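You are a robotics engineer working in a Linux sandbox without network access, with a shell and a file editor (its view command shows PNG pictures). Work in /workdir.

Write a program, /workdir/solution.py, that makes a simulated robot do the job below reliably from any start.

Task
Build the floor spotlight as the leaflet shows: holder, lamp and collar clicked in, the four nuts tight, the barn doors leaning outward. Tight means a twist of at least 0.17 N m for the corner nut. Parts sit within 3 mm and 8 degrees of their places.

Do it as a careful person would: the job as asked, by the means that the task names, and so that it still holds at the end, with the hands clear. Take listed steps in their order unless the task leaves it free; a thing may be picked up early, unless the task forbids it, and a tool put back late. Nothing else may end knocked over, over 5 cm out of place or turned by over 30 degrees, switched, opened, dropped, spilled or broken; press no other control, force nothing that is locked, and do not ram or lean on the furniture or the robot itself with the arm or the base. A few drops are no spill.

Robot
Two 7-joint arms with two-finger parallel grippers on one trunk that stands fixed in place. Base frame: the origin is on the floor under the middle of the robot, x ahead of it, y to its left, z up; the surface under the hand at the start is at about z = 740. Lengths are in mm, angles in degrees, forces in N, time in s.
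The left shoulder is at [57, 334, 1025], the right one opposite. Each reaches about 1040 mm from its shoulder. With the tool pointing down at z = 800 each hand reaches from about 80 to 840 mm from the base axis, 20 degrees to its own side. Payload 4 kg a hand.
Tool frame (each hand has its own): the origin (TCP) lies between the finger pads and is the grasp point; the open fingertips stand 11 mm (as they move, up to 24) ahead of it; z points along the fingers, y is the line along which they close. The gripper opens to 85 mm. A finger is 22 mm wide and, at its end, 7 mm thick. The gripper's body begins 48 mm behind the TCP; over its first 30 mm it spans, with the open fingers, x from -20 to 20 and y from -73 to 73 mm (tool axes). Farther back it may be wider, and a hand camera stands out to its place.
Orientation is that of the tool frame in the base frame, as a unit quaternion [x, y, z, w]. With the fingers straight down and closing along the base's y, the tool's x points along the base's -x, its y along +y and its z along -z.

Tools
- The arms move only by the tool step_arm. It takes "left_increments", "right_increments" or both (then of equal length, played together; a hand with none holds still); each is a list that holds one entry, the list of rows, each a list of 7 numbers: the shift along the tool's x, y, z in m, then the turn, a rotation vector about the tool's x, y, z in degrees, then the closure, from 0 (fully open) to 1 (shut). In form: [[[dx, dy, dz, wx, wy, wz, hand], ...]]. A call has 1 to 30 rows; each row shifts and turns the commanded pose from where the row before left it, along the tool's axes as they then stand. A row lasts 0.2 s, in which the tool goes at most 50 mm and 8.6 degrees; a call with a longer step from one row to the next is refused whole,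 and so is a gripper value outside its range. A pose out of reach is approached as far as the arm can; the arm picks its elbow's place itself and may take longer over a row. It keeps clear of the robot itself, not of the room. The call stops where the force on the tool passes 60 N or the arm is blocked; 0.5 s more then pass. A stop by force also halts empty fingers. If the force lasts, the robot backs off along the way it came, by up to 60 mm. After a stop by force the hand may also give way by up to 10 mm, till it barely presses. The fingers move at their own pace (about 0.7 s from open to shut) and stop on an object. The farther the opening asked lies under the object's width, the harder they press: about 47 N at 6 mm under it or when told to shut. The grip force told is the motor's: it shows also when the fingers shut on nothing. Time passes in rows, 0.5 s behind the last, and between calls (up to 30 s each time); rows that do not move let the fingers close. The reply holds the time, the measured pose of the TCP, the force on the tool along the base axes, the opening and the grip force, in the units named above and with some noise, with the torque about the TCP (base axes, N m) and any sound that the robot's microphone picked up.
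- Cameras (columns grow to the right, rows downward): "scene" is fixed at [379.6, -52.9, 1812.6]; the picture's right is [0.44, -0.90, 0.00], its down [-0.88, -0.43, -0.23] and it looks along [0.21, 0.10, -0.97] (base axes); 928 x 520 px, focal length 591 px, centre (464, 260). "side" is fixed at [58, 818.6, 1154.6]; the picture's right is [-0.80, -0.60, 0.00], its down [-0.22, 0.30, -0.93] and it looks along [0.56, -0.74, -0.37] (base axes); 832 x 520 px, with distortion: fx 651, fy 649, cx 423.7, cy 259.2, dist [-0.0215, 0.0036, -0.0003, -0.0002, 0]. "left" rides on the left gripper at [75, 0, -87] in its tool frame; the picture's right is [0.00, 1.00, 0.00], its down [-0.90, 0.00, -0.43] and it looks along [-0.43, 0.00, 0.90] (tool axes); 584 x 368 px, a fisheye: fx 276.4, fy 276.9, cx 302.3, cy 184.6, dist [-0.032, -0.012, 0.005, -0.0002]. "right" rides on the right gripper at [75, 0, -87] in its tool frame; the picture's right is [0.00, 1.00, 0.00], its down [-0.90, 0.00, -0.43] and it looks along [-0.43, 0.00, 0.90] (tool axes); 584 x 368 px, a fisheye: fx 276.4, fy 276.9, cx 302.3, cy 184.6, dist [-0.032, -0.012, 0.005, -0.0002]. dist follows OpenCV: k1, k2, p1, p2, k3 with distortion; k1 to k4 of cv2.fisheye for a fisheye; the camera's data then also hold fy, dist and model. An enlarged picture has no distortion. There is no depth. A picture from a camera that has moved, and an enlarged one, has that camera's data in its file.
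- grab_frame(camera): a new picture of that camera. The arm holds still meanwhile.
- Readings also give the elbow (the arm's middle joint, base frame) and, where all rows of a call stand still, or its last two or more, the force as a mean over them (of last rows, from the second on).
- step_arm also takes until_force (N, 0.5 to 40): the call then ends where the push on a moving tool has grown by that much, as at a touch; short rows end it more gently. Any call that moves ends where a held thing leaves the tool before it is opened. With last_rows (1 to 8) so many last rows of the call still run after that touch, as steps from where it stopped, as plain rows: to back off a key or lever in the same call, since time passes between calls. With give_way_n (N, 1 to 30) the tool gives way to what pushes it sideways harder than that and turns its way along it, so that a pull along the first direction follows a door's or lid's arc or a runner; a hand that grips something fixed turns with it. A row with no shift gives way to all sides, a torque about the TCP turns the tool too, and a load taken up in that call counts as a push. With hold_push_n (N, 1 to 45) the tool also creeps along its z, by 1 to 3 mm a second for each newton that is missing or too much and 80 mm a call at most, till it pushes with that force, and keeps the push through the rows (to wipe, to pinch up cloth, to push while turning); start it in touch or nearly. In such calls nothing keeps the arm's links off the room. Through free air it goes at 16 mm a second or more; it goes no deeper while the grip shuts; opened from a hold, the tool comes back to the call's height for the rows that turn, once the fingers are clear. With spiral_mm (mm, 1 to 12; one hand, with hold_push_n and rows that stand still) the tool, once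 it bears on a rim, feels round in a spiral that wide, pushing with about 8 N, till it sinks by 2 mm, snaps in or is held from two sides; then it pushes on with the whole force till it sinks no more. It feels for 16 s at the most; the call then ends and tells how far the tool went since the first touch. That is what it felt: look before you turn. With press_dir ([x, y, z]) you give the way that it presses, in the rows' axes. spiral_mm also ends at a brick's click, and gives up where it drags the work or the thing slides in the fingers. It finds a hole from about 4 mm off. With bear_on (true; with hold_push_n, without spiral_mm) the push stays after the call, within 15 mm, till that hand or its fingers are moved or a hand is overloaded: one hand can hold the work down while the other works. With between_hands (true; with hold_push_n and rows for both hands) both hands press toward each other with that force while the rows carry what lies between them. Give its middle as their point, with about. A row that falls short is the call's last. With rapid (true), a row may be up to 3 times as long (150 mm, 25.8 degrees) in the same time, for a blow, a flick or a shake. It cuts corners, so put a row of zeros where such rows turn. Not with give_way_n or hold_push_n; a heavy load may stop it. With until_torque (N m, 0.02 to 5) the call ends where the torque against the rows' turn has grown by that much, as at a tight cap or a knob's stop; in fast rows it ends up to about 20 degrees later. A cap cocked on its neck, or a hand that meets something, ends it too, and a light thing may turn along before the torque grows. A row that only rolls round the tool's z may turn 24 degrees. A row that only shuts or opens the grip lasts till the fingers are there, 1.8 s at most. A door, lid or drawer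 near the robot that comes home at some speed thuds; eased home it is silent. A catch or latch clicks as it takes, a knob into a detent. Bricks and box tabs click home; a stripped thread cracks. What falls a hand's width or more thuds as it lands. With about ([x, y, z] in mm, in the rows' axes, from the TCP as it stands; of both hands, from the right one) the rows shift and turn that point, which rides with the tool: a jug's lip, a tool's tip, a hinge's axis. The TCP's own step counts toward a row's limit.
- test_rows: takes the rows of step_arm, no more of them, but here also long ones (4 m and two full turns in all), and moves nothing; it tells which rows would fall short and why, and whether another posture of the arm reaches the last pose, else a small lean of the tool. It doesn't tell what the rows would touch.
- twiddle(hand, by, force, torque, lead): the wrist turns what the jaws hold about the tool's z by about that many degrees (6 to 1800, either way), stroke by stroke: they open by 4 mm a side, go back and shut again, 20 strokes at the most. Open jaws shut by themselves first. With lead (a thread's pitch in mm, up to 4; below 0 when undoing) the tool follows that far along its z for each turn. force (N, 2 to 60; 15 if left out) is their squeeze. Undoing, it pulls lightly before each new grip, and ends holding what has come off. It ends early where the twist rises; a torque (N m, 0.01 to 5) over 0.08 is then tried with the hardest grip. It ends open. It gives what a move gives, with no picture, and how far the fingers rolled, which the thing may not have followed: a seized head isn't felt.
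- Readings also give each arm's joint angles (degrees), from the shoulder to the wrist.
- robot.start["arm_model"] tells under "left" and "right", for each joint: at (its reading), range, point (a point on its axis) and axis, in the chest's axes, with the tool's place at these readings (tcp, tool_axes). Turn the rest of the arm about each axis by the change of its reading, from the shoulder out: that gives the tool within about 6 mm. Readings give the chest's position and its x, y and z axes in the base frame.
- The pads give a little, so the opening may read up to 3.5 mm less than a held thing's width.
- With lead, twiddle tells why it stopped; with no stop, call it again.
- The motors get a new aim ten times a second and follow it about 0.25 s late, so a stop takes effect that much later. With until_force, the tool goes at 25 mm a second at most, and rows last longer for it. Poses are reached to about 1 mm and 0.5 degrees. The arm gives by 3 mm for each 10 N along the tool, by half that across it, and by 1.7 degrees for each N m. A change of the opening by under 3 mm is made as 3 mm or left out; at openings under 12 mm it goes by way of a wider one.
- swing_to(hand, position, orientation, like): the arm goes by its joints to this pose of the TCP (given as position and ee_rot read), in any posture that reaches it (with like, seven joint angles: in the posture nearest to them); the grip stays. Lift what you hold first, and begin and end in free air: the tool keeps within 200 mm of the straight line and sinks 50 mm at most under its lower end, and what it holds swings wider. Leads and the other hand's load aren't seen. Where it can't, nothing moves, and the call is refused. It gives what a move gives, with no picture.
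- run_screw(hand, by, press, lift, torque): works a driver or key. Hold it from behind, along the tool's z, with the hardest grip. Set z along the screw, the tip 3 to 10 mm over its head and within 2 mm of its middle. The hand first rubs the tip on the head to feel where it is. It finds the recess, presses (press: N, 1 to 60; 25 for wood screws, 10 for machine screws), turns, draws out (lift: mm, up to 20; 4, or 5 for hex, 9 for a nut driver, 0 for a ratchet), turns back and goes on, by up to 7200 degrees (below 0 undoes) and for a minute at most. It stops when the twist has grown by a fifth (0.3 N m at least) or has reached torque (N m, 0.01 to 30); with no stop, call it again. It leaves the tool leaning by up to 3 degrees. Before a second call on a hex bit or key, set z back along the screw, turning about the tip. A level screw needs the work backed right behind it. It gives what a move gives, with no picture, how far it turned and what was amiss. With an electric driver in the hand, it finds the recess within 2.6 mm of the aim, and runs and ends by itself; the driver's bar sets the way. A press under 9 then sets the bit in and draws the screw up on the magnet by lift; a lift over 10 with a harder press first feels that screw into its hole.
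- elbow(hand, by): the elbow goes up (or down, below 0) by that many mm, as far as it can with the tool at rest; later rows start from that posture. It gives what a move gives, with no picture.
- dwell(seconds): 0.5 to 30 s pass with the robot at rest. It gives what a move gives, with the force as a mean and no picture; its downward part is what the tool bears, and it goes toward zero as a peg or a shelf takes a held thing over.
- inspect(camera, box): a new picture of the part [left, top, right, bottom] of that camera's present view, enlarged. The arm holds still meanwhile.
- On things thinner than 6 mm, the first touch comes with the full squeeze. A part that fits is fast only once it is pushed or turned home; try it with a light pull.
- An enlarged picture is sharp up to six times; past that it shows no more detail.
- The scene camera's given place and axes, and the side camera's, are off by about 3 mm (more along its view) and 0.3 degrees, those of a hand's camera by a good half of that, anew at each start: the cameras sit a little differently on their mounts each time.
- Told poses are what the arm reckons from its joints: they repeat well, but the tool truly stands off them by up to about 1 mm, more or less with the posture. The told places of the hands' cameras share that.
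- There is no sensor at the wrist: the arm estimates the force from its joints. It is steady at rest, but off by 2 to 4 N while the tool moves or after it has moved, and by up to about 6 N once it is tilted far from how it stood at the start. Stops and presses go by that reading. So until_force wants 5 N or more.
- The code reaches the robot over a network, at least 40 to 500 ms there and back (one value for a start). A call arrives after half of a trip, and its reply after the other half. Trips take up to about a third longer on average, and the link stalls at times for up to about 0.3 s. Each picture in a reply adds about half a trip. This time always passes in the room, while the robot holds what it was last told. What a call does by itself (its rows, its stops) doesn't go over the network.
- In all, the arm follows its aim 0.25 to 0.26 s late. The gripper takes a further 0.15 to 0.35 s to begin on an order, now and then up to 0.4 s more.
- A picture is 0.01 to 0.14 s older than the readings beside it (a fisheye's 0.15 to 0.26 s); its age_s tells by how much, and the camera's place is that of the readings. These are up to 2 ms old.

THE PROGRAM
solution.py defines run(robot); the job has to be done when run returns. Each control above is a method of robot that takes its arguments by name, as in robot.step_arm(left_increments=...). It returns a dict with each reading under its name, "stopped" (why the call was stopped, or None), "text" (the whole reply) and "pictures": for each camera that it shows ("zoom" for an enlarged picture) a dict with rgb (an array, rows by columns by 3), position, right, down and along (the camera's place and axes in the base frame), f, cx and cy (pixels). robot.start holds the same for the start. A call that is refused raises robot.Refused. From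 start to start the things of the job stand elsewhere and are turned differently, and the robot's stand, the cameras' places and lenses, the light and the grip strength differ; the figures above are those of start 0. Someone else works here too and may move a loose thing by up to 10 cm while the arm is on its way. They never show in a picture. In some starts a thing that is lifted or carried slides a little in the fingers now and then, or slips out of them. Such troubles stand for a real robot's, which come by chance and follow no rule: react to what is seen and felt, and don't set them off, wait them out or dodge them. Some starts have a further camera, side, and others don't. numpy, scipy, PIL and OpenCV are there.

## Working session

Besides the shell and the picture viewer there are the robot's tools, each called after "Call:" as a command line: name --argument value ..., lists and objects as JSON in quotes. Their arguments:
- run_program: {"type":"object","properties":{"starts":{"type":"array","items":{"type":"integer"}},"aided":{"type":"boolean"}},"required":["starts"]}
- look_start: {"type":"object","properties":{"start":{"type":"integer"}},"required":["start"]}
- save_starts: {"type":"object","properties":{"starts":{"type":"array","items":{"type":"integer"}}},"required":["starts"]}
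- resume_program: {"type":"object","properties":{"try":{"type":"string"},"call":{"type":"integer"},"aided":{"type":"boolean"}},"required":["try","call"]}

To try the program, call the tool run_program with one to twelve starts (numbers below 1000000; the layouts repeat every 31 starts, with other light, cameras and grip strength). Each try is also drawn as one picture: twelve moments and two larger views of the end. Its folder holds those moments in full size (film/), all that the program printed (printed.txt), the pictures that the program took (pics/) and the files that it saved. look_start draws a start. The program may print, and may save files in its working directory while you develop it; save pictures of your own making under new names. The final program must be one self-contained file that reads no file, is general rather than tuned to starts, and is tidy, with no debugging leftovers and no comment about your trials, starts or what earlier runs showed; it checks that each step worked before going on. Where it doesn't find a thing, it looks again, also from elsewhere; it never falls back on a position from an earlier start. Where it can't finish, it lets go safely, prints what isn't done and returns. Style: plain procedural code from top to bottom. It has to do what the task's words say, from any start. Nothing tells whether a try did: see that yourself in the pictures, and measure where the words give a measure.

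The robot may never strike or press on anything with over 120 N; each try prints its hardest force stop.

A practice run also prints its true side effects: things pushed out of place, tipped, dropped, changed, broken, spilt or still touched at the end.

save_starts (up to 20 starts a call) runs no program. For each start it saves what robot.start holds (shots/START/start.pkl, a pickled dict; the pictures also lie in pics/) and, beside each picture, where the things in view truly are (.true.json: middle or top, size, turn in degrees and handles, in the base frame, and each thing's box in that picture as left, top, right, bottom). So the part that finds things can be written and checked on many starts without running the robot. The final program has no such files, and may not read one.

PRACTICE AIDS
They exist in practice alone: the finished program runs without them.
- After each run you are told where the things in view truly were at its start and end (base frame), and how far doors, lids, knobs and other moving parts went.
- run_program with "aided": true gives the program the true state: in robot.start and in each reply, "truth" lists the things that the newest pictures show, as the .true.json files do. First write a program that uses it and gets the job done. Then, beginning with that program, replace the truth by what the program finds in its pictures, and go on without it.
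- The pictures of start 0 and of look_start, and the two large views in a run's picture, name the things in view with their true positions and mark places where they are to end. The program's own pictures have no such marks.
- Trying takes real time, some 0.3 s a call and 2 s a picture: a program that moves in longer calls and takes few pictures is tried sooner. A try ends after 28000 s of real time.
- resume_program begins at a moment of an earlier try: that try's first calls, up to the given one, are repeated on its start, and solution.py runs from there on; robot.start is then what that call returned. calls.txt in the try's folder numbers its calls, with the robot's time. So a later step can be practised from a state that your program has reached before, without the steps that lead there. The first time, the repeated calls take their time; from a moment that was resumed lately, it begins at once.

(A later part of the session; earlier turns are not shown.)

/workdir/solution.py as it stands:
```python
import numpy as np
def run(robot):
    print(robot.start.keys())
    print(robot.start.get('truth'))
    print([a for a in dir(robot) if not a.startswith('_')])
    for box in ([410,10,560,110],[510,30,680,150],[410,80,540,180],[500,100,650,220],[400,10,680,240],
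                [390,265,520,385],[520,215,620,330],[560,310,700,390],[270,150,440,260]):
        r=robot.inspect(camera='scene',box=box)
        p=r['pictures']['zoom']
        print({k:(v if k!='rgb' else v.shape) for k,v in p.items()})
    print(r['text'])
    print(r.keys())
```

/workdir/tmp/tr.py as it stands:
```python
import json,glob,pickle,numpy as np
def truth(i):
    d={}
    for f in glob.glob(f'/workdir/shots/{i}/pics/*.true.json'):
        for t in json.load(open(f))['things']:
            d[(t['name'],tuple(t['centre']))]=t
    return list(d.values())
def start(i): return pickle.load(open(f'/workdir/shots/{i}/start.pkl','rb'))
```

```bash
cd /workdir; mkdir -p dev; cat > dev/lib0.py <<'EOF'
import numpy as np, cv2, pickle, time, os
from scipy.spatial.transform import Rotation as Rot
np.set_printoptions(precision=2,suppress=True,linewidth=200)
DOWN=np.array([[-1.,0,0],[0,1,0],[0,0,-1]])
def rz(a): return Rot.from_euler('z',a,degrees=True).as_matrix()
def rx(a): return Rot.from_euler('x',a,degrees=True).as_matrix()
def ry(a): return Rot.from_euler('y',a,degrees=True).as_matrix()
S={}
def init(robot):
    S['r']=robot; S['last']=dict(robot.start); S['g']={h:1-robot.start[h+'_grip_width']/85.2 for h in ('left','right')}
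    for h in S['g']: S['g'][h]=float(np.clip(S['g'][h],0,1))
def upd(r):
    S['last'].update({k:v for k,v in r.items()}); return r
def pose(h):
    l=S['last']; return np.array(l[h+'_position'],float),Rot.from_quat(l[h+'_ee_rot']).as_matrix()
def rows_to(p0,R0,p1,R1,g,step=45,turn=8):
    w=Rot.from_matrix(R0.T@R1).as_rotvec(degrees=True)
    n=max(1,int(np.ceil(max(np.linalg.norm(p1-p0)/step,np.linalg.norm(w)/turn))))
    rows=[];R=R0
    for i in range(n):
        rows.append([*(R.T@(p1-p0)/n/1000),*(w/n),g]); R=R@Rot.from_rotvec(w/n,degrees=True).as_matrix()
    return [[float(x) for x in r] for r in rows]
def step(h,rows,**k):
    return upd(S['r'].step_arm(**{h+'_increments':[rows]},**k))
def move(h,p,R=None,step_=45,turn=8,**k):
    p0,R0=pose(h); R=R0 if R is None else R
    rows=rows_to(p0,R0,np.array(p,float),R,S['g'][h],step_,turn)
    for i in range(0,len(rows),30):
        r=step(h,rows[i:i+30],**k)
        if r['stopped']: print('STOP',r['stopped']); break
    return r
def err(h,p,R):
    p0,R0=pose(h); return p0-np.array(p), Rot.from_matrix(R0@R.T).as_rotvec(degrees=True)
def grip(h,w):
    S['g'][h]=float(np.clip(1-w/85.,0,1)); return step(h,[[0,0,0,0,0,0,S['g'][h]]])
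def fisheye_px(cam,P):
    d=np.array(P)-cam['position']; x,y,z=d@cam['right'],d@cam['down'],d@cam['along']
    r=np.hypot(x,y); t=np.arctan2(r,z); k=cam['dist']; td=t*(1+k[0]*t**2+k[1]*t**4+k[2]*t**6+k[3]*t**8)
    return np.array([cam['cx']+cam['f']*td*x/max(r,1e-9),cam['cy']+cam['fy']*td*y/max(r,1e-9)])
def handcam(h):
    p,R=pose(h); c=dict(S['r'].start['pictures'][h]) if 'hc' not in S else dict(S['hc'][h])
    c['position']=p+R@np.array([75,0,-87.]); c['right']=R@np.array([0,1.,0]); c['down']=R@np.array([-.9028,0,-.43]); c['along']=R@np.array([-.43,0,.9028]); return c
def zoom(h,P,half):
    c=handcam(h); u=fisheye_px(c,P); s=c['f']*half/np.linalg.norm(np.array(P)-c['position'])
    box=[int(max(0,u[0]-s*1.587)),int(max(0,u[1]-s)),int(min(584,u[0]+s*1.587)),int(min(368,u[1]+s))]
    r=S['r'].inspect(camera=h,box=box); upd(r); return r['pictures']['zoom']
def look_pose(P,dist,yaw,off):
    """camera at dist from P; tool yawed by yaw; ray from camera to P is 'off' degrees from vertical, along the optical axis"""
    R=rz(yaw)@ry(25.47-off)@DOWN
    al=R@np.array([-.43,0,.9028]); c=np.array(P)-al*dist
    return c-R@np.array([75,0,-87.]),R
EOF
cat > dev/e1.py <<'EOF'
def run(robot):
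    init(robot); print(os.getcwd(), os.listdir('.'), os.path.exists('/workdir/dev'))
    h='left'
    p,R=pose(h); t0=time.time()
    r=move(h,p+[30,0,0]); print(r['text']); print(r.keys(), r['pictures'].keys(), time.time()-t0)
    print(err(h,p+[30,0,0],R))
    for i in range(3):
        r=step(h,[[0,0,0,0,0,0,0]]); print(err(h,p+[30,0,0],R), r['time'])
    for i in range(5):
        r=step(h,[[0.0002,0,0,0,0,0.1,0]]); print(err(h,p+[30,0,0],R), r['time'])
    for i in range(4):
        r=step(h,[[0.04*(-1)**i,0,0,0,0,8*(-1)**i,0]]*1); print(err(h,p+[30,0,0],R), r['time'])
    print(robot.test_rows(left_increments=[[[-0.5,0,0,0,0,0,0]]]))
    print(robot.test_rows(left_increments=[[[-0.1,0,0,0,0,0,0]]]))
    C=np.array([624,108,820.])
    for yaw,off in ((18,0),(18,35),(108,35),(-72,35),(63,45)):
        p,R=look_pose(C,260,yaw,off)
        t0=time.time();r=move(h,p,R); print(yaw,off,err(h,p,R),r['left_joint angles'],r['time'],time.time()-t0)
        t0=time.time();z=zoom(h,C,90); print({k:(v if k!='rgb' else v.shape) for k,v in z.items()},time.time()-t0)
        print(handcam(h)['position'],handcam(h)['along'])
        z=zoom(h,C,45)
    t0=time.time();r=robot.grab_frame(camera='side'); print(r.keys(),time.time()-t0)
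    t0=time.time();r=robot.grab_frame(camera='left'); print(r.keys(),time.time()-t0)
    r=robot.dwell(seconds=0.5); print(r['text'])
    pickle.dump(1,open('test.pkl','wb'))
EOF
cat dev/lib0.py dev/e1.py > solution.py
```

```text
(no output)
```

Call:
run_program --starts '[0]'

```text
start 0: the program ran to its end; ended at 41 s after 33 calls; force stops 0; side effects: none; picture: runs/005_start0/film.png
truly, at the start (base frame, mm): spotlight chassis middle [624.0, 108.0, 806.0], turned -72.0 degrees; reflector middle [621.0, 503.0, 755.0], turned 59.0 degrees; spill ring middle [886.0, 372.0, 750.0], turned 56.0 degrees; louvred panel middle [473.0, 249.0, 786.0], turned -77.0 degrees; plain panel middle [514.0, 259.0, 786.0], turned -77.0 degrees; louvred panel middle [555.0, 269.0, 786.0], turned -77.0 degrees; plain panel middle [596.0, 278.0, 786.0], turned -77.0 degrees; lens mount middle [743.0, -72.0, 755.0], turned -77.0 degrees; stepped lens middle [799.0, 79.0, 749.0], turned 167.0 degrees; amber filter middle [658.0, -283.0, 752.0], turned -155.0 degrees; barn door leaf middle [437.0, 162.0, 744.0], turned -72.0 degrees; barn door leaf middle [733.0, 290.0, 744.0], turned 31.0 degrees; barn door leaf middle [499.0, 63.0, 744.0], turned -175.0 degrees; barn door leaf middle [493.0, 487.0, 744.0], turned 9.0 degrees; lamp holder middle [421.0, 254.0, 752.0], turned -21.0 degrees; lamp capsule middle [747.0, 174.0, 747.0], turned 23.0 degrees
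truly, at the end (base frame, mm): spotlight chassis middle [624.0, 108.0, 806.0], turned -72.0 degrees; reflector middle [621.0, 503.0, 755.0], turned 59.0 degrees; spill ring middle [886.0, 372.0, 750.0], turned 56.0 degrees; louvred panel middle [473.0, 249.0, 786.0], turned -77.0 degrees; plain panel middle [514.0, 259.0, 786.0], turned -77.0 degrees; louvred panel middle [555.0, 269.0, 786.0], turned -77.0 degrees; plain panel middle [596.0, 278.0, 786.0], turned -77.0 degrees; lens mount middle [743.0, -72.0, 755.0], turned -77.0 degrees; stepped lens middle [799.0, 79.0, 749.0], turned 167.0 degrees; amber filter middle [658.0, -283.0, 752.0], turned -155.0 degrees; barn door leaf middle [437.0, 162.0, 744.0], turned -72.0 degrees; barn door leaf middle [733.0, 290.0, 744.0], turned 31.0 degrees; barn door leaf middle [499.0, 63.0, 744.0], turned -175.0 degrees; barn door leaf middle [493.0, 487.0, 744.0], turned 9.0 degrees; lamp holder middle [421.0, 254.0, 752.0], turned -21.0 degrees; lamp capsule middle [747.0, 174.0, 747.0], turned 23.0 degrees
,   62.5, 1031.9]), 'right': array([-0.31,  0.95,  0.  ]), 'down': array([0.78, 0.25, 0.58]), 'along': array([ 0.55,  0.18, -0.82]), 'f': 444.1, 'cx': 295.0, 'cy': 293.2, 'age_s': 0.194, 'rgb': (584, 584, 3)} 0.929358720779419
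[ 481.03   62.11 1031.86] [ 0.55  0.18 -0.82]
108 35 (array([ 0.53,  0.28, -0.8 ]), array([-0.01,  0.11,  0.23])) [25.6, 63.3, -20.6, 19.2, 24.7, 105.9, 40.8] 24.4 2.9135801792144775
{'position': array([ 671.1,  -32.2, 1032.5]), 'right': array([-0.95, -0.31,  0.  ]), 'down': array([-0.25,  0.78,  0.57]), 'along': array([-0.18,  0.55, -0.82]), 'f': 444.1, 'cx': 292.6, 'cy': 293.2, 'age_s': 0.21, 'rgb': (584, 584, 3)} 1.3065946102142334
[ 671.08  -33.42 1032.15] [-0.18  0.54 -0.82]
-72 35 (array([0.27, 0.52, 0.3 ]), array([-0.03, -0.24, -0.27])) [11.2, 35.5, -1.6, 73.5, -7.9, 66.2, -117.3] 31.1 3.926464080810547
{'position': array([ 578.1,  249.3, 1033.2]), 'right': array([0.95, 0.31, 0.  ]), 'down': array([ 0.25, -0.78,  0.57]), 'along': array([ 0.18, -0.55, -0.82]), 'f': 444.1, 'cx': 295.0, 'cy': 293.2, 'age_s': 0.204, 'rgb': (584, 584, 3)} 1.2647171020507812
[ 578.28  250.52 1033.12] [ 0.18 -0.55 -0.82]
63 45 (array([ 7.97, 48.71,  5.07]), array([  0.37,   4.6 , -48.51])) [63.2, 81.8, 122.9, 78.0, -86.1, 107.4, -175.2] 36.9 4.501962423324585
{'position': array([ 502.3,   54.3, 1014.6]), 'right': array([-0.25,  0.97,  0.05]), 'down': array([0.73, 0.15, 0.67]), 'along': array([ 0.64,  0.2 , -0.74]), 'f': 359.0, 'cx': 261.6, 'cy': 364.8, 'age_s': 0.204, 'rgb': (584, 584, 3)} 1.2328495979309082
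[ 501.28   54.63 1014.41] [ 0.63  0.2  -0.75]
dict_keys(['stopped', 'text', 'taken', 'pictures']) 1.3733086585998535
dict_keys(['stopped', 'text', 'taken', 'pictures']) 1.2532057762145996
time: 40.4
left_position: [593.7, 81.7, 952.1]
left_ee_rot: [-0.12, 0.982, 0.044, 0.137]
left_ft_force: [-1.1, -0.9, -0.4]
left_mean force: [-1.22, -0.75, -0.4]
left_torque: [0.19, -0.11, -0.06]
left_grip_width: 85.2
left_finger_force: 0.0
left_joint angles: [63.2, 81.8, 122.9, 78.0, -86.0, 107.4, -175.2]
left_elbow: [260.8, -36.0, 1079.0]
right_position: [431.4, -157.6, 1068.7]
right_ee_rot: [0.0, 1.0, 0.001, 0.0]
right_ft_force: [0.8, 0.5, -0.7]
right_mean force: [0.78, 0.56, -0.72]
right_torque: [-0.15, 0.11, 0.15]
right_grip_width: 85.2
right_finger_force: 0.0
right_joint angles: [-7.0, 18.8, -44.1, 85.3, 13.0, 81.2, 142.4]
right_elbow: [189.0, -352.9, 1425.0]
chest position: [0.1, 0.1, 1024.8]
chest axes: [[1.0, 0.0, 0.0], [0.0, 1.0, 0.0], [0.0, 0.0, 1.0]]
```

```bash
cd /workdir; cut -c1-400 runs/005_start0/printed.txt | head -70; ls runs/005_start0 runs/005_start0/pics | tr '\n' ' '
```

```text
/workdir/runs/005_start0 ['.link', 'solution.py', 'printed.txt', 'pics'] True
time: 0.9
left_position: [508.2, 258.8, 1056.3]
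left_ee_rot: [-0.003, 1.0, -0.002, -0.002]
left_ft_force: [-0.2, 0.3, -1.2]
left_torque: [-0.12, 0.07, 0.0]
left_grip_width: 85.2
left_finger_force: 0.1
left_joint angles: [-31.0, 39.6, -78.0, 78.2, 38.3, 91.7, 137.5]
left_elbow: [280.0, 474.8, 1352.8]
right_position: [431.3, -157.5, 1068.7]
right_ee_rot: [0.0, 1.0, 0.001, 0.0]
right_ft_force: [0.6, -0.2, -0.7]
right_torque: [0.04, 0.06, 0.08]
right_grip_width: 85.2
right_finger_force: 0.0
right_joint angles: [-6.9, 18.7, -44.1, 85.3, 13.0, 81.2, 142.4]
right_elbow: [189.0, -352.9, 1425.0]
left joints allow a turn about the tool's z of: [60.0, -350.0]
chest position: [0.1, 0.1, 1024.8]
chest axes: [[1.0, 0.0, 0.0], [0.0, 1.0, 0.0], [0.0, 0.0, 1.0]]
dict_keys(['stopped', 'text', 'time', 'left_position', 'left_ee_rot', 'left_ft_force', 'left_torque', 'left_grip_width', 'left_finger_force', 'left_joint angles', 'left_elbow', 'right_position', 'right_ee_rot', 'right_ft_force', 'right_torque', 'right_grip_width', 'right_finger_force', 'right_joint angles', 'right_elbow', "left joints allow a turn about the tool's z of", 'chest position', 'chest a
(array([ 0.1, -0.5, -0.7]), array([-0.12,  0.23, -0.  ]))
(array([-0.4, -0.4, -0.5]), array([0., 0., 0.])) 2.0
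(array([-0.3, -0.4, -0.5]), array([0., 0., 0.])) 3.0
(array([-0.4, -0.4, -0.5]), array([0., 0., 0.])) 4.1
(array([-0.4, -0.4, -0.5]), array([0., 0., 0.])) 5.1
(array([-0.4, -0.4, -0.5]), array([0., 0., 0.])) 6.2
(array([-0.3, -0.5, -0.4]), array([ 0.  , -0.  , -0.57])) 7.2
(array([-0.4, -0.4, -0.5]), array([ 0.  , -0.  , -0.57])) 8.3
(array([-0.4, -0.4, -0.5]), array([ 0.  , -0.  , -0.57])) 9.3
(array([-41.8,   0.5,  -0.2]), array([ 0.12, -0.24, -8.6 ])) 10.4
(array([-1.1, -5.7, -0.2]), array([-0.  ,  0.34, -0.57])) 11.4
(array([-42.3,  -5.1,  -0.2]), array([ 0.23, -0.35, -8.6 ])) 12.5
(array([ -1.9, -11.5,  -0.9]), array([-0.12,  0.23, -0.8 ])) 13.5
{'stopped': None, 'text': 'left hand would fall short: row 1 (row 1: joint 4, 6 at its end (1 is at the shoulder); short by 300.0 mm and 0.0 degrees; no clear posture reaches the last pose from here)', 'left hand would fall short': 'row 1 (row 1: joint 4, 6 at its end (1 is at the shoulder); short by 300.0 mm and 0.0 degrees; no clear posture reaches the last pose from here)', 'pictures': {}}
{'stopped': None, 'text': 'every row is in reach', 'every row is in reach': '', 'pictures': {}}
18 0 (array([-32.32,  29.54,  20.9 ]), array([ 0.8 , -5.65, -3.83])) [7.5, 64.8, -46.1, 17.5, 28.6, 118.1, 140.9] 16.7 2.4076333045959473
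{'position': array([ 581.5,  138.3, 1096.1]), 'right': array([-0.24,  0.97, -0.01]), 'down': array([0.96, 0.24, 0.1 ]), 'along': array([ 0.1 ,  0.01, -0.99]), 'f': 482.1, 'cx': 383.5, 'cy': 276.4, 'age_s': 0.198, 'rgb': (584, 584, 3)} 1.385207176208496
[ 580.32  138.33 1097.37] [ 0.1   0.01 -1.  ]
18 35 (array([-0.72,  0.27, -0.6 ]), array([ 0.05, -0.34,  0.01])) [5.8, 40.1, -43.8, 77.0, 37.4, 70.3, 108.6] 19.9 1.409308671951294
{'position': array([ 482.9,   62.5, 1031.9]), 'right': array([-0.31,  0.95,  0.  ]), 'down': array([0.78, 0.25, 0.58]), 'along': array([ 0.55,  0.18, -0.82]), 'f': 444.1, 'cx': 295.0, 'cy': 293.2, 'age_s': 0.194, 'rgb': (584, 584, 3)} 0.929358720779419
[ 481.03   62.11 1031.86] [ 0.55  0.18 -0.82]
108 35 (array([ 0.53,  0.28, -0.8 ]), array([-0.01,  0.11,  0.23])) [25.6, 63.3, -20.6, 19.2, 24.7, 105.9, 40.8] 24.4 2.9135801792144775
{'position': array([ 671.1,  -32.2, 1032.5]), 'right': array([-0.95, -0.31,  0.  ]), 'down': array([-0.25,  0.78,  0.57]), 'along': array([-0.18,  0.55, -0.82]), 'f': 444.1, 'cx': 292.6, 'cy': 293.2, 'age_s': 0.21, 'rgb': (584, 584, 3)} 1.3065946102142334
[ 671.08  -33.42 1032.15] [-0.18  0.54 -0.82]
-72 35 (array([0.27, 0.52, 0.3 ]), array([-0.03, -0.24, -0.27])) [11.2, 35.5, -1.6, 73.5, -7.9, 66.2, -117.3] 31.1 3.926464080810547
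{'position': array([ 578.1,  249.3, 1033.2]), 'right': array([0.95, 0.31, 0.  ]), 'down': array([ 0.25, -0.78,  0.57]), 'along': array([ 0.18, -0.55, -0.82]), 'f': 444.1, 'cx': 295.0, 'cy': 293.2, 'age_s': 0.204, 'rgb': (584, 584, 3)} 1.2647171020507812
[ 578.28  250.52 1033.12] [ 0.18 -0.55 -0.82]
63 45 (array([ 7.97, 48.71,  5.07]), array([  0.37,   4.6 , -48.51])) [63.2, 81.8, 122.9, 78.0, -86.1, 107.4, -175.2] 36.9 4.501962423324585
{'position': array([ 502.3,   54.3, 1014.6]), 'right': array([-0.25,  0.97,  0.05]), 'down': array([0.73, 0.15, 0.67]), 'along': array([ 0.64,  0.2 , -0.74]), 'f': 359.0, 'cx': 261.6, 'cy': 364.8, 'age_s': 0.204, 'rgb': (584, 584, 3)} 1.2328495979309082
[ 501.28   54.63 1014.41] [ 0.63  0.2  -0.75]
dict_keys(['stopped', 'text', 'taken', 'pictures']) 1.3733086585998535
dict_keys(['stopped', 'text', 'taken', 'pictures']) 1.2532057762145996
time: 40.4
left_position: [593.7, 81.7, 952.1]
left_ee_rot: [-0.12, 0.982, 0.044, 0.137]
left_ft_force: [-1.1, -0.9, -0.4]
left_mean force: [-1.22, -0.75, -0.4]
left_torque: [0.19, -0.11, -0.06]
left_grip_width: 85.2
left_finger_force: 0.0
left_joint angles: [63.2, 81.8, 122.9, 78.0, -86.0, 107.4, -175.2]
left_elbow: [260.8, -36.0, 1079.0]
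right_position: [431.4, -157.6, 1068.7]
right_ee_rot: [0.0, 1.0, 0.001, 0.0]
right_ft_force: [0.8, 0.5, -0.7]
right_mean force: [0.78, 0.56, -0.72]
right_torque: [-0.15, 0.11, 0.15]
right_grip_width: 85.2
runs/005_start0: calls.txt film film.png pics printed.txt solution.py test.pkl  runs/005_start0/pics: 000_left.json 000_left.png 000_right.json 000_right.png 000_scene.json 000_scene.png 000_side.json 000_side.png 020_zoom.json 020_zoom.png 021_zoom.json 021_zoom.png 023_zoom.json 023_zoom.png 024_zoom.json 024_zoom.png 027_zoom.json 027_zoom.png 028_zoom.json 028_zoom.png 031_zoom.json 031_zoom.png 032_zoom.json 032_zoom.png 035_zoom.json 035_zoom.png 036_zoom.json 036_zoom.png 037_side.json 037_side.png 038_left.json 038_left.png 
```

```bash
cd /workdir; cat > dev/mont.py <<'EOF'
import cv2,sys,numpy as np,os
def mont(out,files,cols,h=None,label=True):
    ims=[cv2.imread(f) if isinstance(f,str) else f for f in files]
    if h: ims=[cv2.resize(i,(int(i.shape[1]*h/i.shape[0]),h),interpolation=cv2.INTER_AREA) for i in ims]
    H=max(i.shape[0] for i in ims);W=max(i.shape[1] for i in ims)
    rows=-(-len(ims)//cols); M=np.zeros((rows*H,cols*W,3),np.uint8)
    for k,i in enumerate(ims):
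        y,x=k//cols*H,k%cols*W; M[y:y+i.shape[0],x:x+i.shape[1]]=i
        if label and isinstance(files[k],str): cv2.putText(M,os.path.basename(files[k])[:-4],(x+3,y+14),0,.45,(0,255,255),1)
    cv2.imwrite(out,M)
if __name__=='__main__':
    mont('/workdir/tmp/m.png',sys.argv[3:],int(sys.argv[1]),int(sys.argv[2]) or None)
EOF
cd runs/005_start0/pics; python3 /workdir/dev/mont.py 3 0 020_zoom.png 023_zoom.png 027_zoom.png 021_zoom.png 024_zoom.png 032_zoom.png; cat 024_zoom.json; cat 038_left.json
```

```text
{"position": [483.0, 62.5, 1031.8], "right": [-0.308, 0.9514, 0.0009], "down": [0.777, 0.251, 0.5772], "along": [0.5489, 0.1785, -0.8166], "f": 1020.3, "cx": 297.2, "cy": 294.1, "age_s": 0.199}{"position": [502.3, 54.2, 1014.5], "right": [-0.2469, 0.9675, 0.0549], "down": [0.7319, 0.1491, 0.665], "along": [0.6351, 0.2043, -0.7449], "f": 276.4, "cx": 302.3, "cy": 184.6, "fy": 276.9, "dist": [-0.032, -0.012, 0.005, -0.0002], "model": "fisheye", "age_s": 0.187}
```

View /workdir/tmp/m.png

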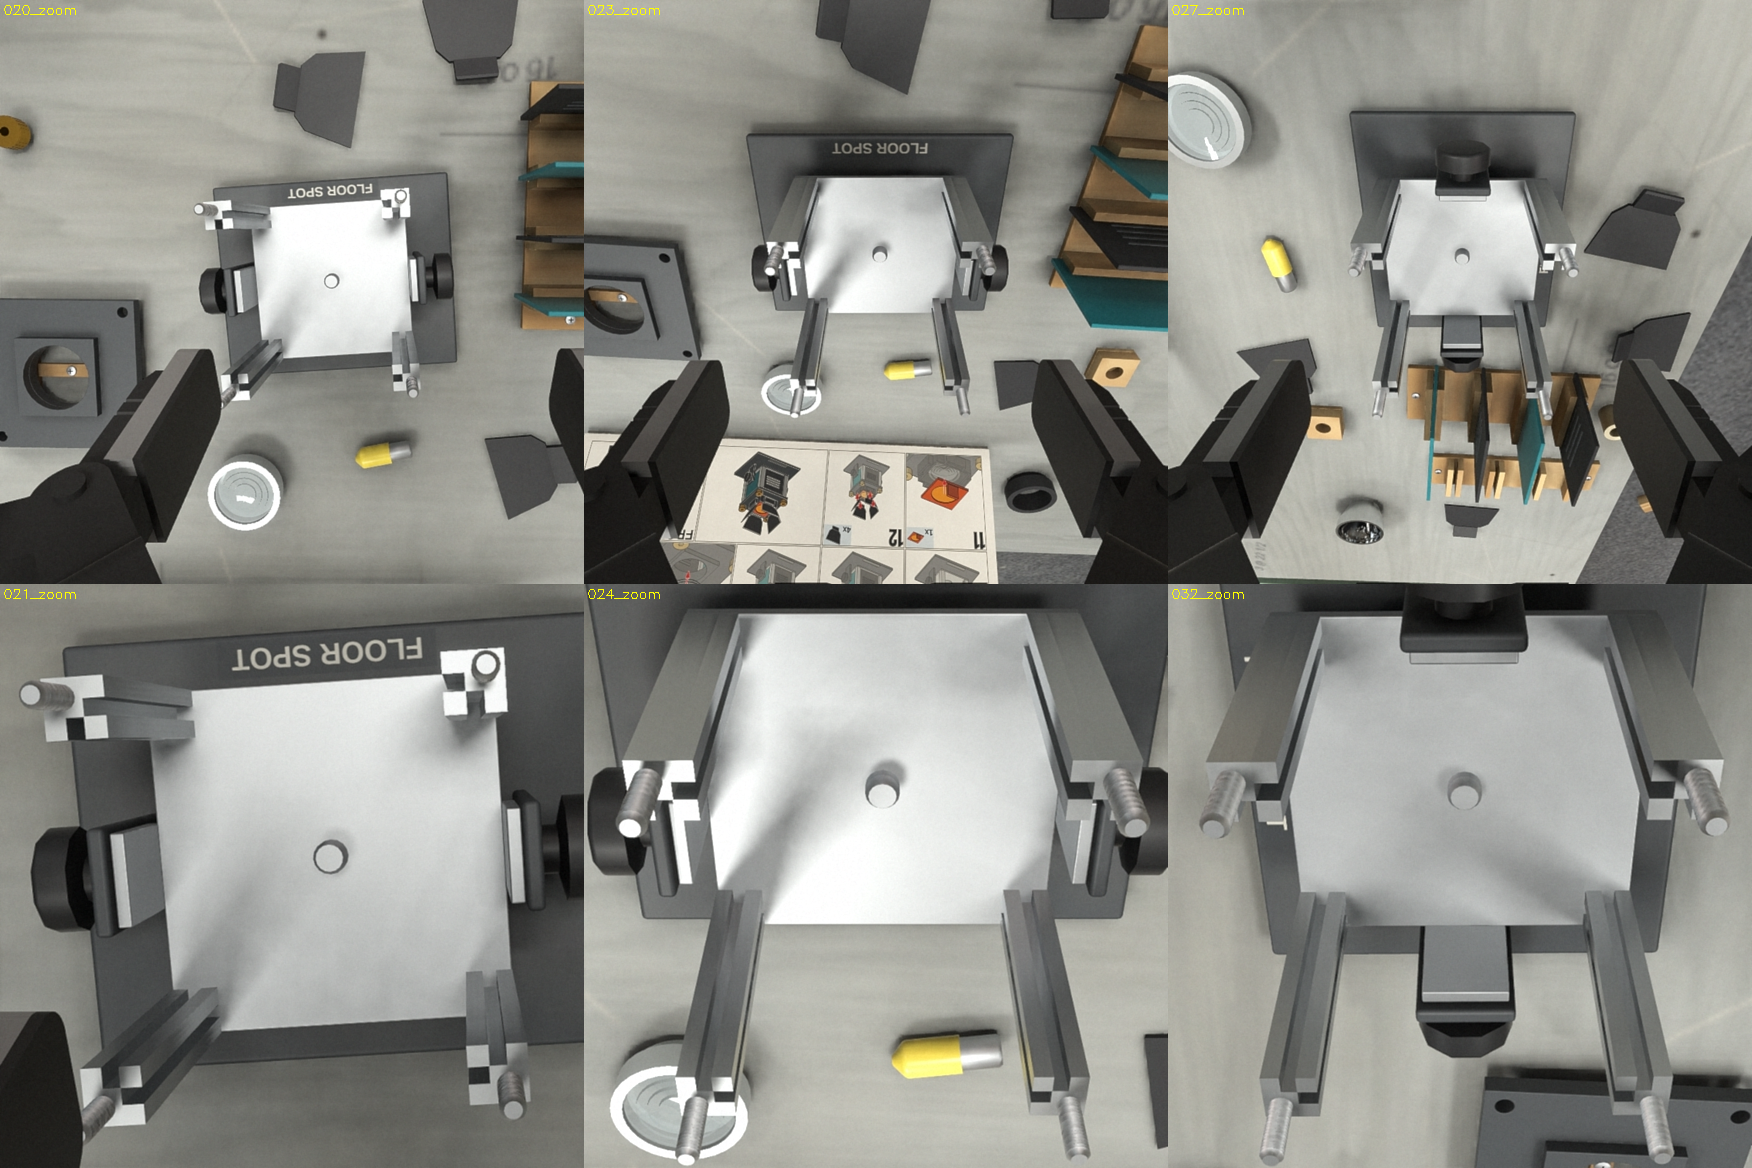

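```bash
cd /workdir
cat > dev/kin_test.py <<'EOF'
import sys; sys.path.insert(0,'/workdir/tmp')
from tr import *
from scipy.spatial.transform import Rotation as Rot
np.set_printoptions(precision=2,suppress=True,linewidth=200)
def fk(m,q):
    R=np.eye(3);t=np.zeros(3)
    for a,p,d in zip(np.array(m['axis']),np.array(m['point']),np.array(q)-m['at']):
        Q=Rot.from_rotvec(a/np.linalg.norm(a)*d,degrees=True).as_matrix()
        t=t+R@(p-Q@p);R=R@Q
    return R@m['tcp']+t,R@np.array(m['tool_axes']).T
for i in (0,1,2,16):
  s=start(i)
  for h in ('left','right'):
    m=s['arm_model'][h]
    R=np.eye(3);t=np.zeros(3);P=[];A=[]
    for a,p,d in zip(np.array(m['axis']),np.array(m['point']),-np.array(m['at'])):
        P.append(R@p+t);A.append(R@a)
        Q=Rot.from_rotvec(a/np.linalg.norm(a)*d,degrees=True).as_matrix()
        t=t+R@(p-Q@p);R=R@Q
    print(i,h,m['at'])
    if i==0: print(np.c_[P,A]); print(fk(m,np.zeros(7)))
m=start(0)['arm_model']['left']
print(fk(m,[63.2, 81.8, 122.9, 78.0, -86.0, 107.4, -175.2])[0]+[0,0,1024.8],[593.7, 81.7, 952.1])
print(fk(m,[-31.0, 39.6, -78.0, 78.2, 38.3, 91.7, 137.5])[0]+[0,0,1024.8],[508.2, 258.8, 1056.3])
EOF
python3 dev/kin_test.py; cd runs/005_start0; python3 /workdir/dev/mont.py 2 0 pics/037_side.png pics/038_left.png film/04*.png film/08*.png
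```

```text
0 left [-35.31, 36.8, -80.98, 83.95, 36.18, 89.44, 135.91]
[[  60.    330.   -128.4     0.      0.     -1.  ]
 [  60.01  335.38    0.     -0.      1.      0.  ]
 [  59.93  341.74  210.37    0.      0.      1.  ]
 [  59.89  335.43  420.76   -0.      1.      0.  ]
 [  59.87  329.06  629.2    -0.     -0.      1.  ]
 [  59.92  328.83  735.21   -0.      1.      0.  ]
 [  59.92  328.69  902.61   -0.      0.      1.  ]]
(array([  59.87,  328.64, 1044.72]), array([[-1.,  0., -0.],
       [-0., -1.,  0.],
       [-0.,  0.,  1.]]))
0 right [-6.97, 18.75, -44.06, 85.29, 12.97, 81.2, 142.42]
[[  60.   -330.   -128.4     0.      0.      1.  ]
 [  59.95 -335.35    0.      0.      1.      0.  ]
 [  60.01 -341.78  210.38    0.     -0.     -1.  ]
 [  60.01 -335.35  420.81   -0.      1.     -0.  ]
 [  60.05 -329.01  629.25    0.     -0.     -1.  ]
 [  59.99 -328.81  735.21   -0.      1.     -0.  ]
 [  60.   -328.67  902.71    0.     -0.     -1.  ]]
(array([  59.97, -328.71, 1044.71]), array([[-1.,  0., -0.],
       [-0., -1.,  0.],
       [-0.,  0.,  1.]]))
1 left [16.59, 20.86, -21.85, 71.93, 7.63, 88.61, 142.74]
1 right [-27.38, 33.84, -54.98, 83.08, 27.8, 77.51, 150.92]
2 left [-28.01, 33.15, -67.63, 84.75, 30.69, 82.42, 139.74]
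2 right [-2.88, 31.29, -39.13, 77.6, 19.59, 77.89, 143.79]
16 left [-10.91, 27.57, 34.13, 72.39, -15.15, 84.37, -136.56]
16 right [47.07, 23.09, -0.84, 80.76, 0.36, 76.22, 132.06]
[593.69  81.85 952.15] [593.7, 81.7, 952.1]
[ 507.7   258.52 1056.18] [508.2, 258.8, 1056.3]
```

View /workdir/tmp/m.png

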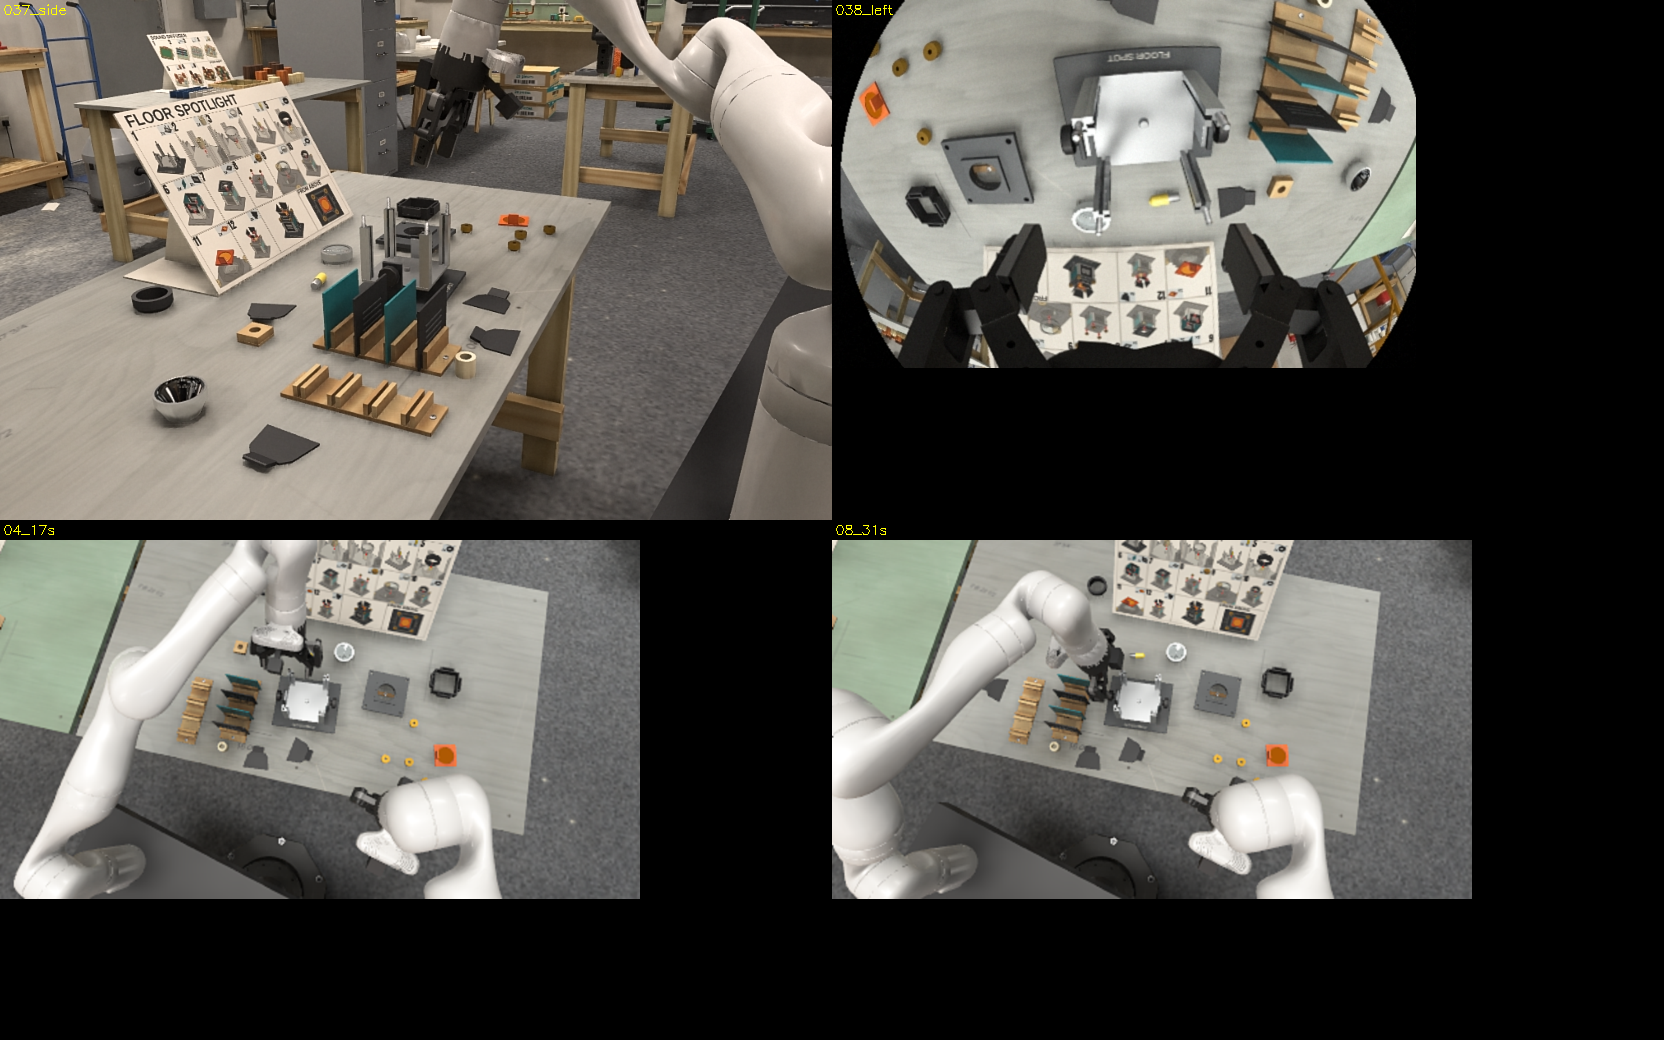

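```bash
cd /workdir; cat >> dev/lib0.py <<'EOF'
L1,L2,L3=420.8,314.4,309.5
def shoulder(h): return np.array([60,330 if h=='left' else -330,1024.8])
def ik(h,p,R,sw=0):
    W=np.array(p)-L3*R[:,2]-shoulder(h); d=np.linalg.norm(W)
    if d>L1+L2-6 or d<260: return None
    u=W/d; up=np.array([0,0,1.])-u[2]*u; up/=np.linalg.norm(up)
    up=Rot.from_rotvec(u*sw,degrees=True).apply(up)
    a=(L1**2-L2**2+d*d)/(2*d); E=a*u+np.sqrt(L1**2-a*a)*up
    a1=np.degrees(np.arctan2(E[1],E[0])); q2=np.degrees(np.arccos(E[2]/L1))
    A=rz(a1)@ry(q2); f=A.T@(W-E)/L2
    a3=np.degrees(np.arctan2(f[1],f[0])); q4=np.degrees(np.arccos(f[2]))
    A=A@rz(a3)@ry(q4); M=A.T@R@np.diag([-1,-1,1.])
    a5=np.degrees(np.arctan2(M[1,2],M[0,2])); q6=np.degrees(np.arccos(M[2,2])); a7=np.degrees(np.arctan2(M[2,1],-M[2,0]))
    s=1 if h=='left' else -1
    q=np.array([-s*a1,q2,s*a3,q4,s*a5,q6,s*a7])
    return q if (np.abs(q)<[170,122,170,143,170,114,170]).all() else None
def posture(h,p,R):
    for sw in (0,12,-12,25,-25):
        q=ik(h,p,R,sw)
        if q is not None: return q
def swing(h,p,R):
    q=posture(h,p,R)
    if q is None: return None
    try: r=S['r'].swing_to(hand=h,position=[float(x) for x in p],orientation=[float(x) for x in Rot.from_matrix(R).as_quat()],like=[float(x) for x in q])
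    except S['r'].Refused as e:
        print('refused',e); return None
    upd(r); return r
def hand_pts(p,R):
    return p+np.array([[x,y,z] for x in (-12,12) for y in (-55,55) for z in (15,)]+[[x,y,-48] for x in (-25,25) for y in (-75,75)]+[[95,y,-80] for y in (-20,20)])@R.T
EOF
cat > dev/e2.py <<'EOF'
def run(robot):
    init(robot); out=[]
    def safe(h,p,R):
        H=hand_pts(p,R)
        near=np.linalg.norm(H[:,:2]-[624,108],axis=1)<170
        return (H[:,2]>np.where(near,900,850)).all() and H[:,0].max()<860
    def park(h):
        s=1 if h=='left' else -1
        p,R=pose(h); move(h,[p[0],p[1],max(p[2],1000)])
        r=swing(h,[200,s*480,1080],rz(s*135)@DOWN); print('park',r and r[h+'_joint angles'])
    def shots(h,name,C,half,views,dist=250):
        C=np.array(C,float)
        for yaw,off in views:
            p,R=look_pose(C,dist,yaw,off)
            if not safe(h,p,R) or posture(h,p,R) is None: print(name,yaw,off,'skip'); continue
            p0,R0=pose(h)
            if p0[2]<980: move(h,[p0[0],p0[1],980])
            pu=np.array([p[0],p[1],max(p[2],980)]); t0=time.time();T0=S['last']['time']
            r=swing(h,pu,R)
            if r is None: print(name,yaw,off,'noswing'); continue
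            print(name,yaw,off,err(h,pu,R),np.array(r[h+'_joint angles'])-posture(h,pu,R),round(r['time']-T0,1),round(time.time()-t0,1),r['stopped'])
            if pu[2]>p[2]: move(h,p,R)
            robot.dwell(seconds=0.5); upd(robot.dwell(seconds=0.5))
            z=zoom(h,C,half); out.append(dict(name=name,hand=h,pic=z,pose=pose(h),yaw=yaw,off=off))
    park('right')
    V=[(180,10),(90,25),(-90,25),(0,25),(0,55),(60,55),(-60,55),(135,45)]
    shots('left','leaf',[493,487,744],48,V)
    shots('left','reflector',[621,503,755],42,V[:6])
    shots('left','holder',[421,254,752],36,[(180,8),(90,15),(-90,25),(0,50),(-60,45)])
    shots('left','lamp',[747,174,747],36,[(0,20),(60,25),(-90,25),(20,40)])
    shots('left','ring',[886,372,750],42,[(0,45),(30,55),(-30,55)])
    shots('left','panels',[535,264,790],95,[(13,20),(103,10),(-77,10),(13,55),(-77,50),(170,40)],300)
    shots('left','rack',[515,365,750],100,[(13,20),(103,15),(-77,15),(-77,55)],300)
    shots('left','chassis',[624,108,830],85,[(18,20),(108,20),(-72,20),(-27,45),(18,55),(-72,55)],260)
    shots('left','post',[655,168,855],30,[(18,20),(108,20),(-72,20),(-27,45),(18,55)],190)
    park('left')
    shots('right','mount',[743,-72,755],80,[(13,22),(103,25),(-77,25),(58,50),(-20,55)],270)
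    shots('right','filter',[658,-283,752],48,V[:7])
    shots('right','collar',[815,-215,752],62,[(0,25),(90,30),(-90,25),(0,55),(50,55),(-50,55)])
    shots('right','lens',[799,79,749],42,[(60,35),(30,45),(90,50)])
    shots('right','nuts',[575,-185,745],55,V[:6])
    park('right')
    robot.grab_frame(camera='scene')
    pickle.dump(out,open('/workdir/tmp/geo0.pkl','wb'))
    for box in ([100,90,240,177],[200,80,340,167],[140,170,280,257],[240,150,380,237],[180,220,320,307],[130,360,270,447],[220,400,360,487],[270,340,460,450],[300,250,490,370],[330,185,480,300],[450,190,590,277],[210,285,350,372],[110,260,250,347]):
        robot.inspect(camera='side',box=box)
EOF
cat dev/lib0.py dev/e2.py > solution.py
```

```text
(no output)
```

Call:
run_program --starts '[0]' --aided true

```text
start 0: the program ran to its end; ended at 616 s after 266 calls; force stops 0; side effects: none; picture: runs/006_start0/film.png
truly, at the start (base frame, mm): spotlight chassis middle [624.0, 108.0, 806.0], turned -72.0 degrees; reflector middle [621.0, 503.0, 755.0], turned 59.0 degrees; spill ring middle [886.0, 372.0, 750.0], turned 56.0 degrees; louvred panel middle [473.0, 249.0, 786.0], turned -77.0 degrees; plain panel middle [514.0, 259.0, 786.0], turned -77.0 degrees; louvred panel middle [555.0, 269.0, 786.0], turned -77.0 degrees; plain panel middle [596.0, 278.0, 786.0], turned -77.0 degrees; lens mount middle [743.0, -72.0, 755.0], turned -77.0 degrees; stepped lens middle [799.0, 79.0, 749.0], turned 167.0 degrees; amber filter middle [658.0, -283.0, 752.0], turned -155.0 degrees; barn door leaf middle [437.0, 162.0, 744.0], turned -72.0 degrees; barn door leaf middle [733.0, 290.0, 744.0], turned 31.0 degrees; barn door leaf middle [499.0, 63.0, 744.0],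 turned -175.0 degrees; barn door leaf middle [493.0, 487.0, 744.0], turned 9.0 degrees; lamp holder middle [421.0, 254.0, 752.0], turned -21.0 degrees; lamp capsule middle [747.0, 174.0, 747.0], turned 23.0 degrees
truly, at the end (base frame, mm): spotlight chassis middle [624.0, 108.0, 806.0], turned -72.0 degrees; reflector middle [621.0, 503.0, 755.0], turned 59.0 degrees; spill ring middle [886.0, 372.0, 750.0], turned 56.0 degrees; louvred panel middle [473.0, 249.0, 786.0], turned -77.0 degrees; plain panel middle [514.0, 259.0, 786.0], turned -77.0 degrees; louvred panel middle [555.0, 269.0, 786.0], turned -77.0 degrees; plain panel middle [596.0, 278.0, 786.0], turned -77.0 degrees; lens mount middle [743.0, -72.0, 755.0], turned -77.0 degrees; stepped lens middle [799.0, 79.0, 749.0], turned 167.0 degrees; amber filter middle [658.0, -283.0, 752.0], turned -155.0 degrees; barn door leaf middle [437.0, 162.0, 744.0], turned -72.0 degrees; barn door leaf middle [733.0, 290.0, 744.0], turned 31.0 degrees; barn door leaf middle [499.0, 63.0, 744.0], turned -175.0 degrees; barn door leaf middle [493.0, 487.0, 744.0], turned 9.0 degrees; lamp holder middle [421.0, 254.0, 752.0], turned -21.0 degrees; lamp capsule middle [747.0, 174.0, 747.0], turned 23.0 degrees
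 3.5 None
chassis 18 55 (array([0.1 , 0.19, 0.  ]), array([-0.09,  0.21, -0.17])) [ 0.33 -0.08  1.   -0.1  -0.92 -0.3   1.1 ] 14.4 14.0 None
chassis -72 55 (array([0.19, 0.1 , 0.  ]), array([-0.12,  0.13,  0.14])) [ 0.99  0.05  1.8  -0.1  -1.01  0.57  0.59] 10.3 8.9 None
post 18 20 (array([-0.12, -0.83,  0.  ]), array([-0.04, -0.14, -0.03])) [-1.22  0.02 -3.7   0.2   2.78 -0.27 -1.06] 12.9 8.4 None
post 108 20 (array([ 0.03, -0.22, -0.4 ]), array([ 0.23, -0.07,  0.17])) [ 0.94 -0.14  2.2   0.22 -1.32 -0.12  0.8 ] 5.4 5.2 None
post -72 20 (array([ 0.17, -0.08, -0.1 ]), array([ 0.18,  0.07, -0.09])) [ 0.33  0.12  1.2  -0.16 -0.75  0.06  0.69] 10.4 10.3 None
post -27 45 (array([0.11, 0.5 , 0.4 ]), array([-0.02,  0.11, -0.01])) [ 1.32 -0.02  2.3  -0.17 -1.72  0.39  1.54] 3.2 2.4 None
post 18 55 (array([-0.33,  0.18, -0.3 ]), array([-0.01, -0.18,  0.21])) [-1.14  0.05 -1.6   0.19  1.36  0.11 -1.13] 14.8 14.0 None
park [94.7, 17.8, 158.8, 113.1, -6.1, 83.7, 110.8]
mount 13 22 skip
mount 103 25 skip
mount -77 25 skip
mount 58 50 (array([0.1, 0. , 0.1]), array([-0.16, -0.  ,  0.15])) [ 0.68 -0.03  1.4   0.   -0.83  0.24  0.66] 14.1 13.6 None
mount -20 55 skip
filter 180 10 (array([-0.03,  0.7 , -0.3 ]), array([ 0.23, -0.16,  0.03])) [-0.87 -0.05 -1.1   0.18  0.48 -0.23 -0.23] 6.7 4.3 None
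filter 90 25 (array([ 0.  , -0.04, -0.4 ]), array([-0.1 , -0.08, -0.08])) [ 0.66 -0.08  1.9   0.18 -1.27 -0.22  0.71] 5.4 3.4 None
filter -90 25 (array([0.4 , 0.54, 0.4 ]), array([ 0.1 ,  0.08, -0.16])) [-0.13  0.17 -0.   -0.37 -0.03  0.36 -0.13] 9.7 7.2 None
filter 0 25 (array([0.26, 0.  , 0.1 ]), array([-0.  , -0.01, -0.11])) [-0.96  0.78 -1.96 -0.55  1.42  0.23 -0.75] 5.3 5.4 None
filter 0 55 skip
filter 60 55 skip
filter -60 55 skip
collar 0 25 skip
collar 90 30 skip
collar -90 25 skip
collar 0 55 skip
collar 50 55 skip
collar -50 55 skip
lens 60 35 skip
lens 30 45 skip
lens 90 50 skip
nuts 180 10 (array([ 0.17,  0.2 , -0.8 ]), array([0.08, 0.3 , 0.24])) [ 0.93  0.17  1.8  -0.24 -1.39  0.18  1.61] 10.6 8.8 None
nuts 90 25 (array([ 0.1 , -0.34,  0.3 ]), array([-0.18, -0.32,  0.  ])) [ 0.99 -0.19  1.8   0.28 -0.78 -0.3   0.75] 5.1 5.0 None
nuts -90 25 (array([ 0.3 , -0.26,  0.2 ]), array([ 0.02,  0.16, -0.08])) [-0.35  0.06 -0.3  -0.21  0.06  0.2   0.03] 9.7 9.3 None
nuts 0 25 (array([-0.14, -0.4 , -0.3 ]), array([ 0.34, -0.13, -0.  ])) [-2.21 -0.04 -3.    0.23  1.34 -0.34 -0.84] 5.6 3.7 None
nuts 0 55 skip
nuts 60 55 skip
refused it found no way there; nothing moved
park None
```

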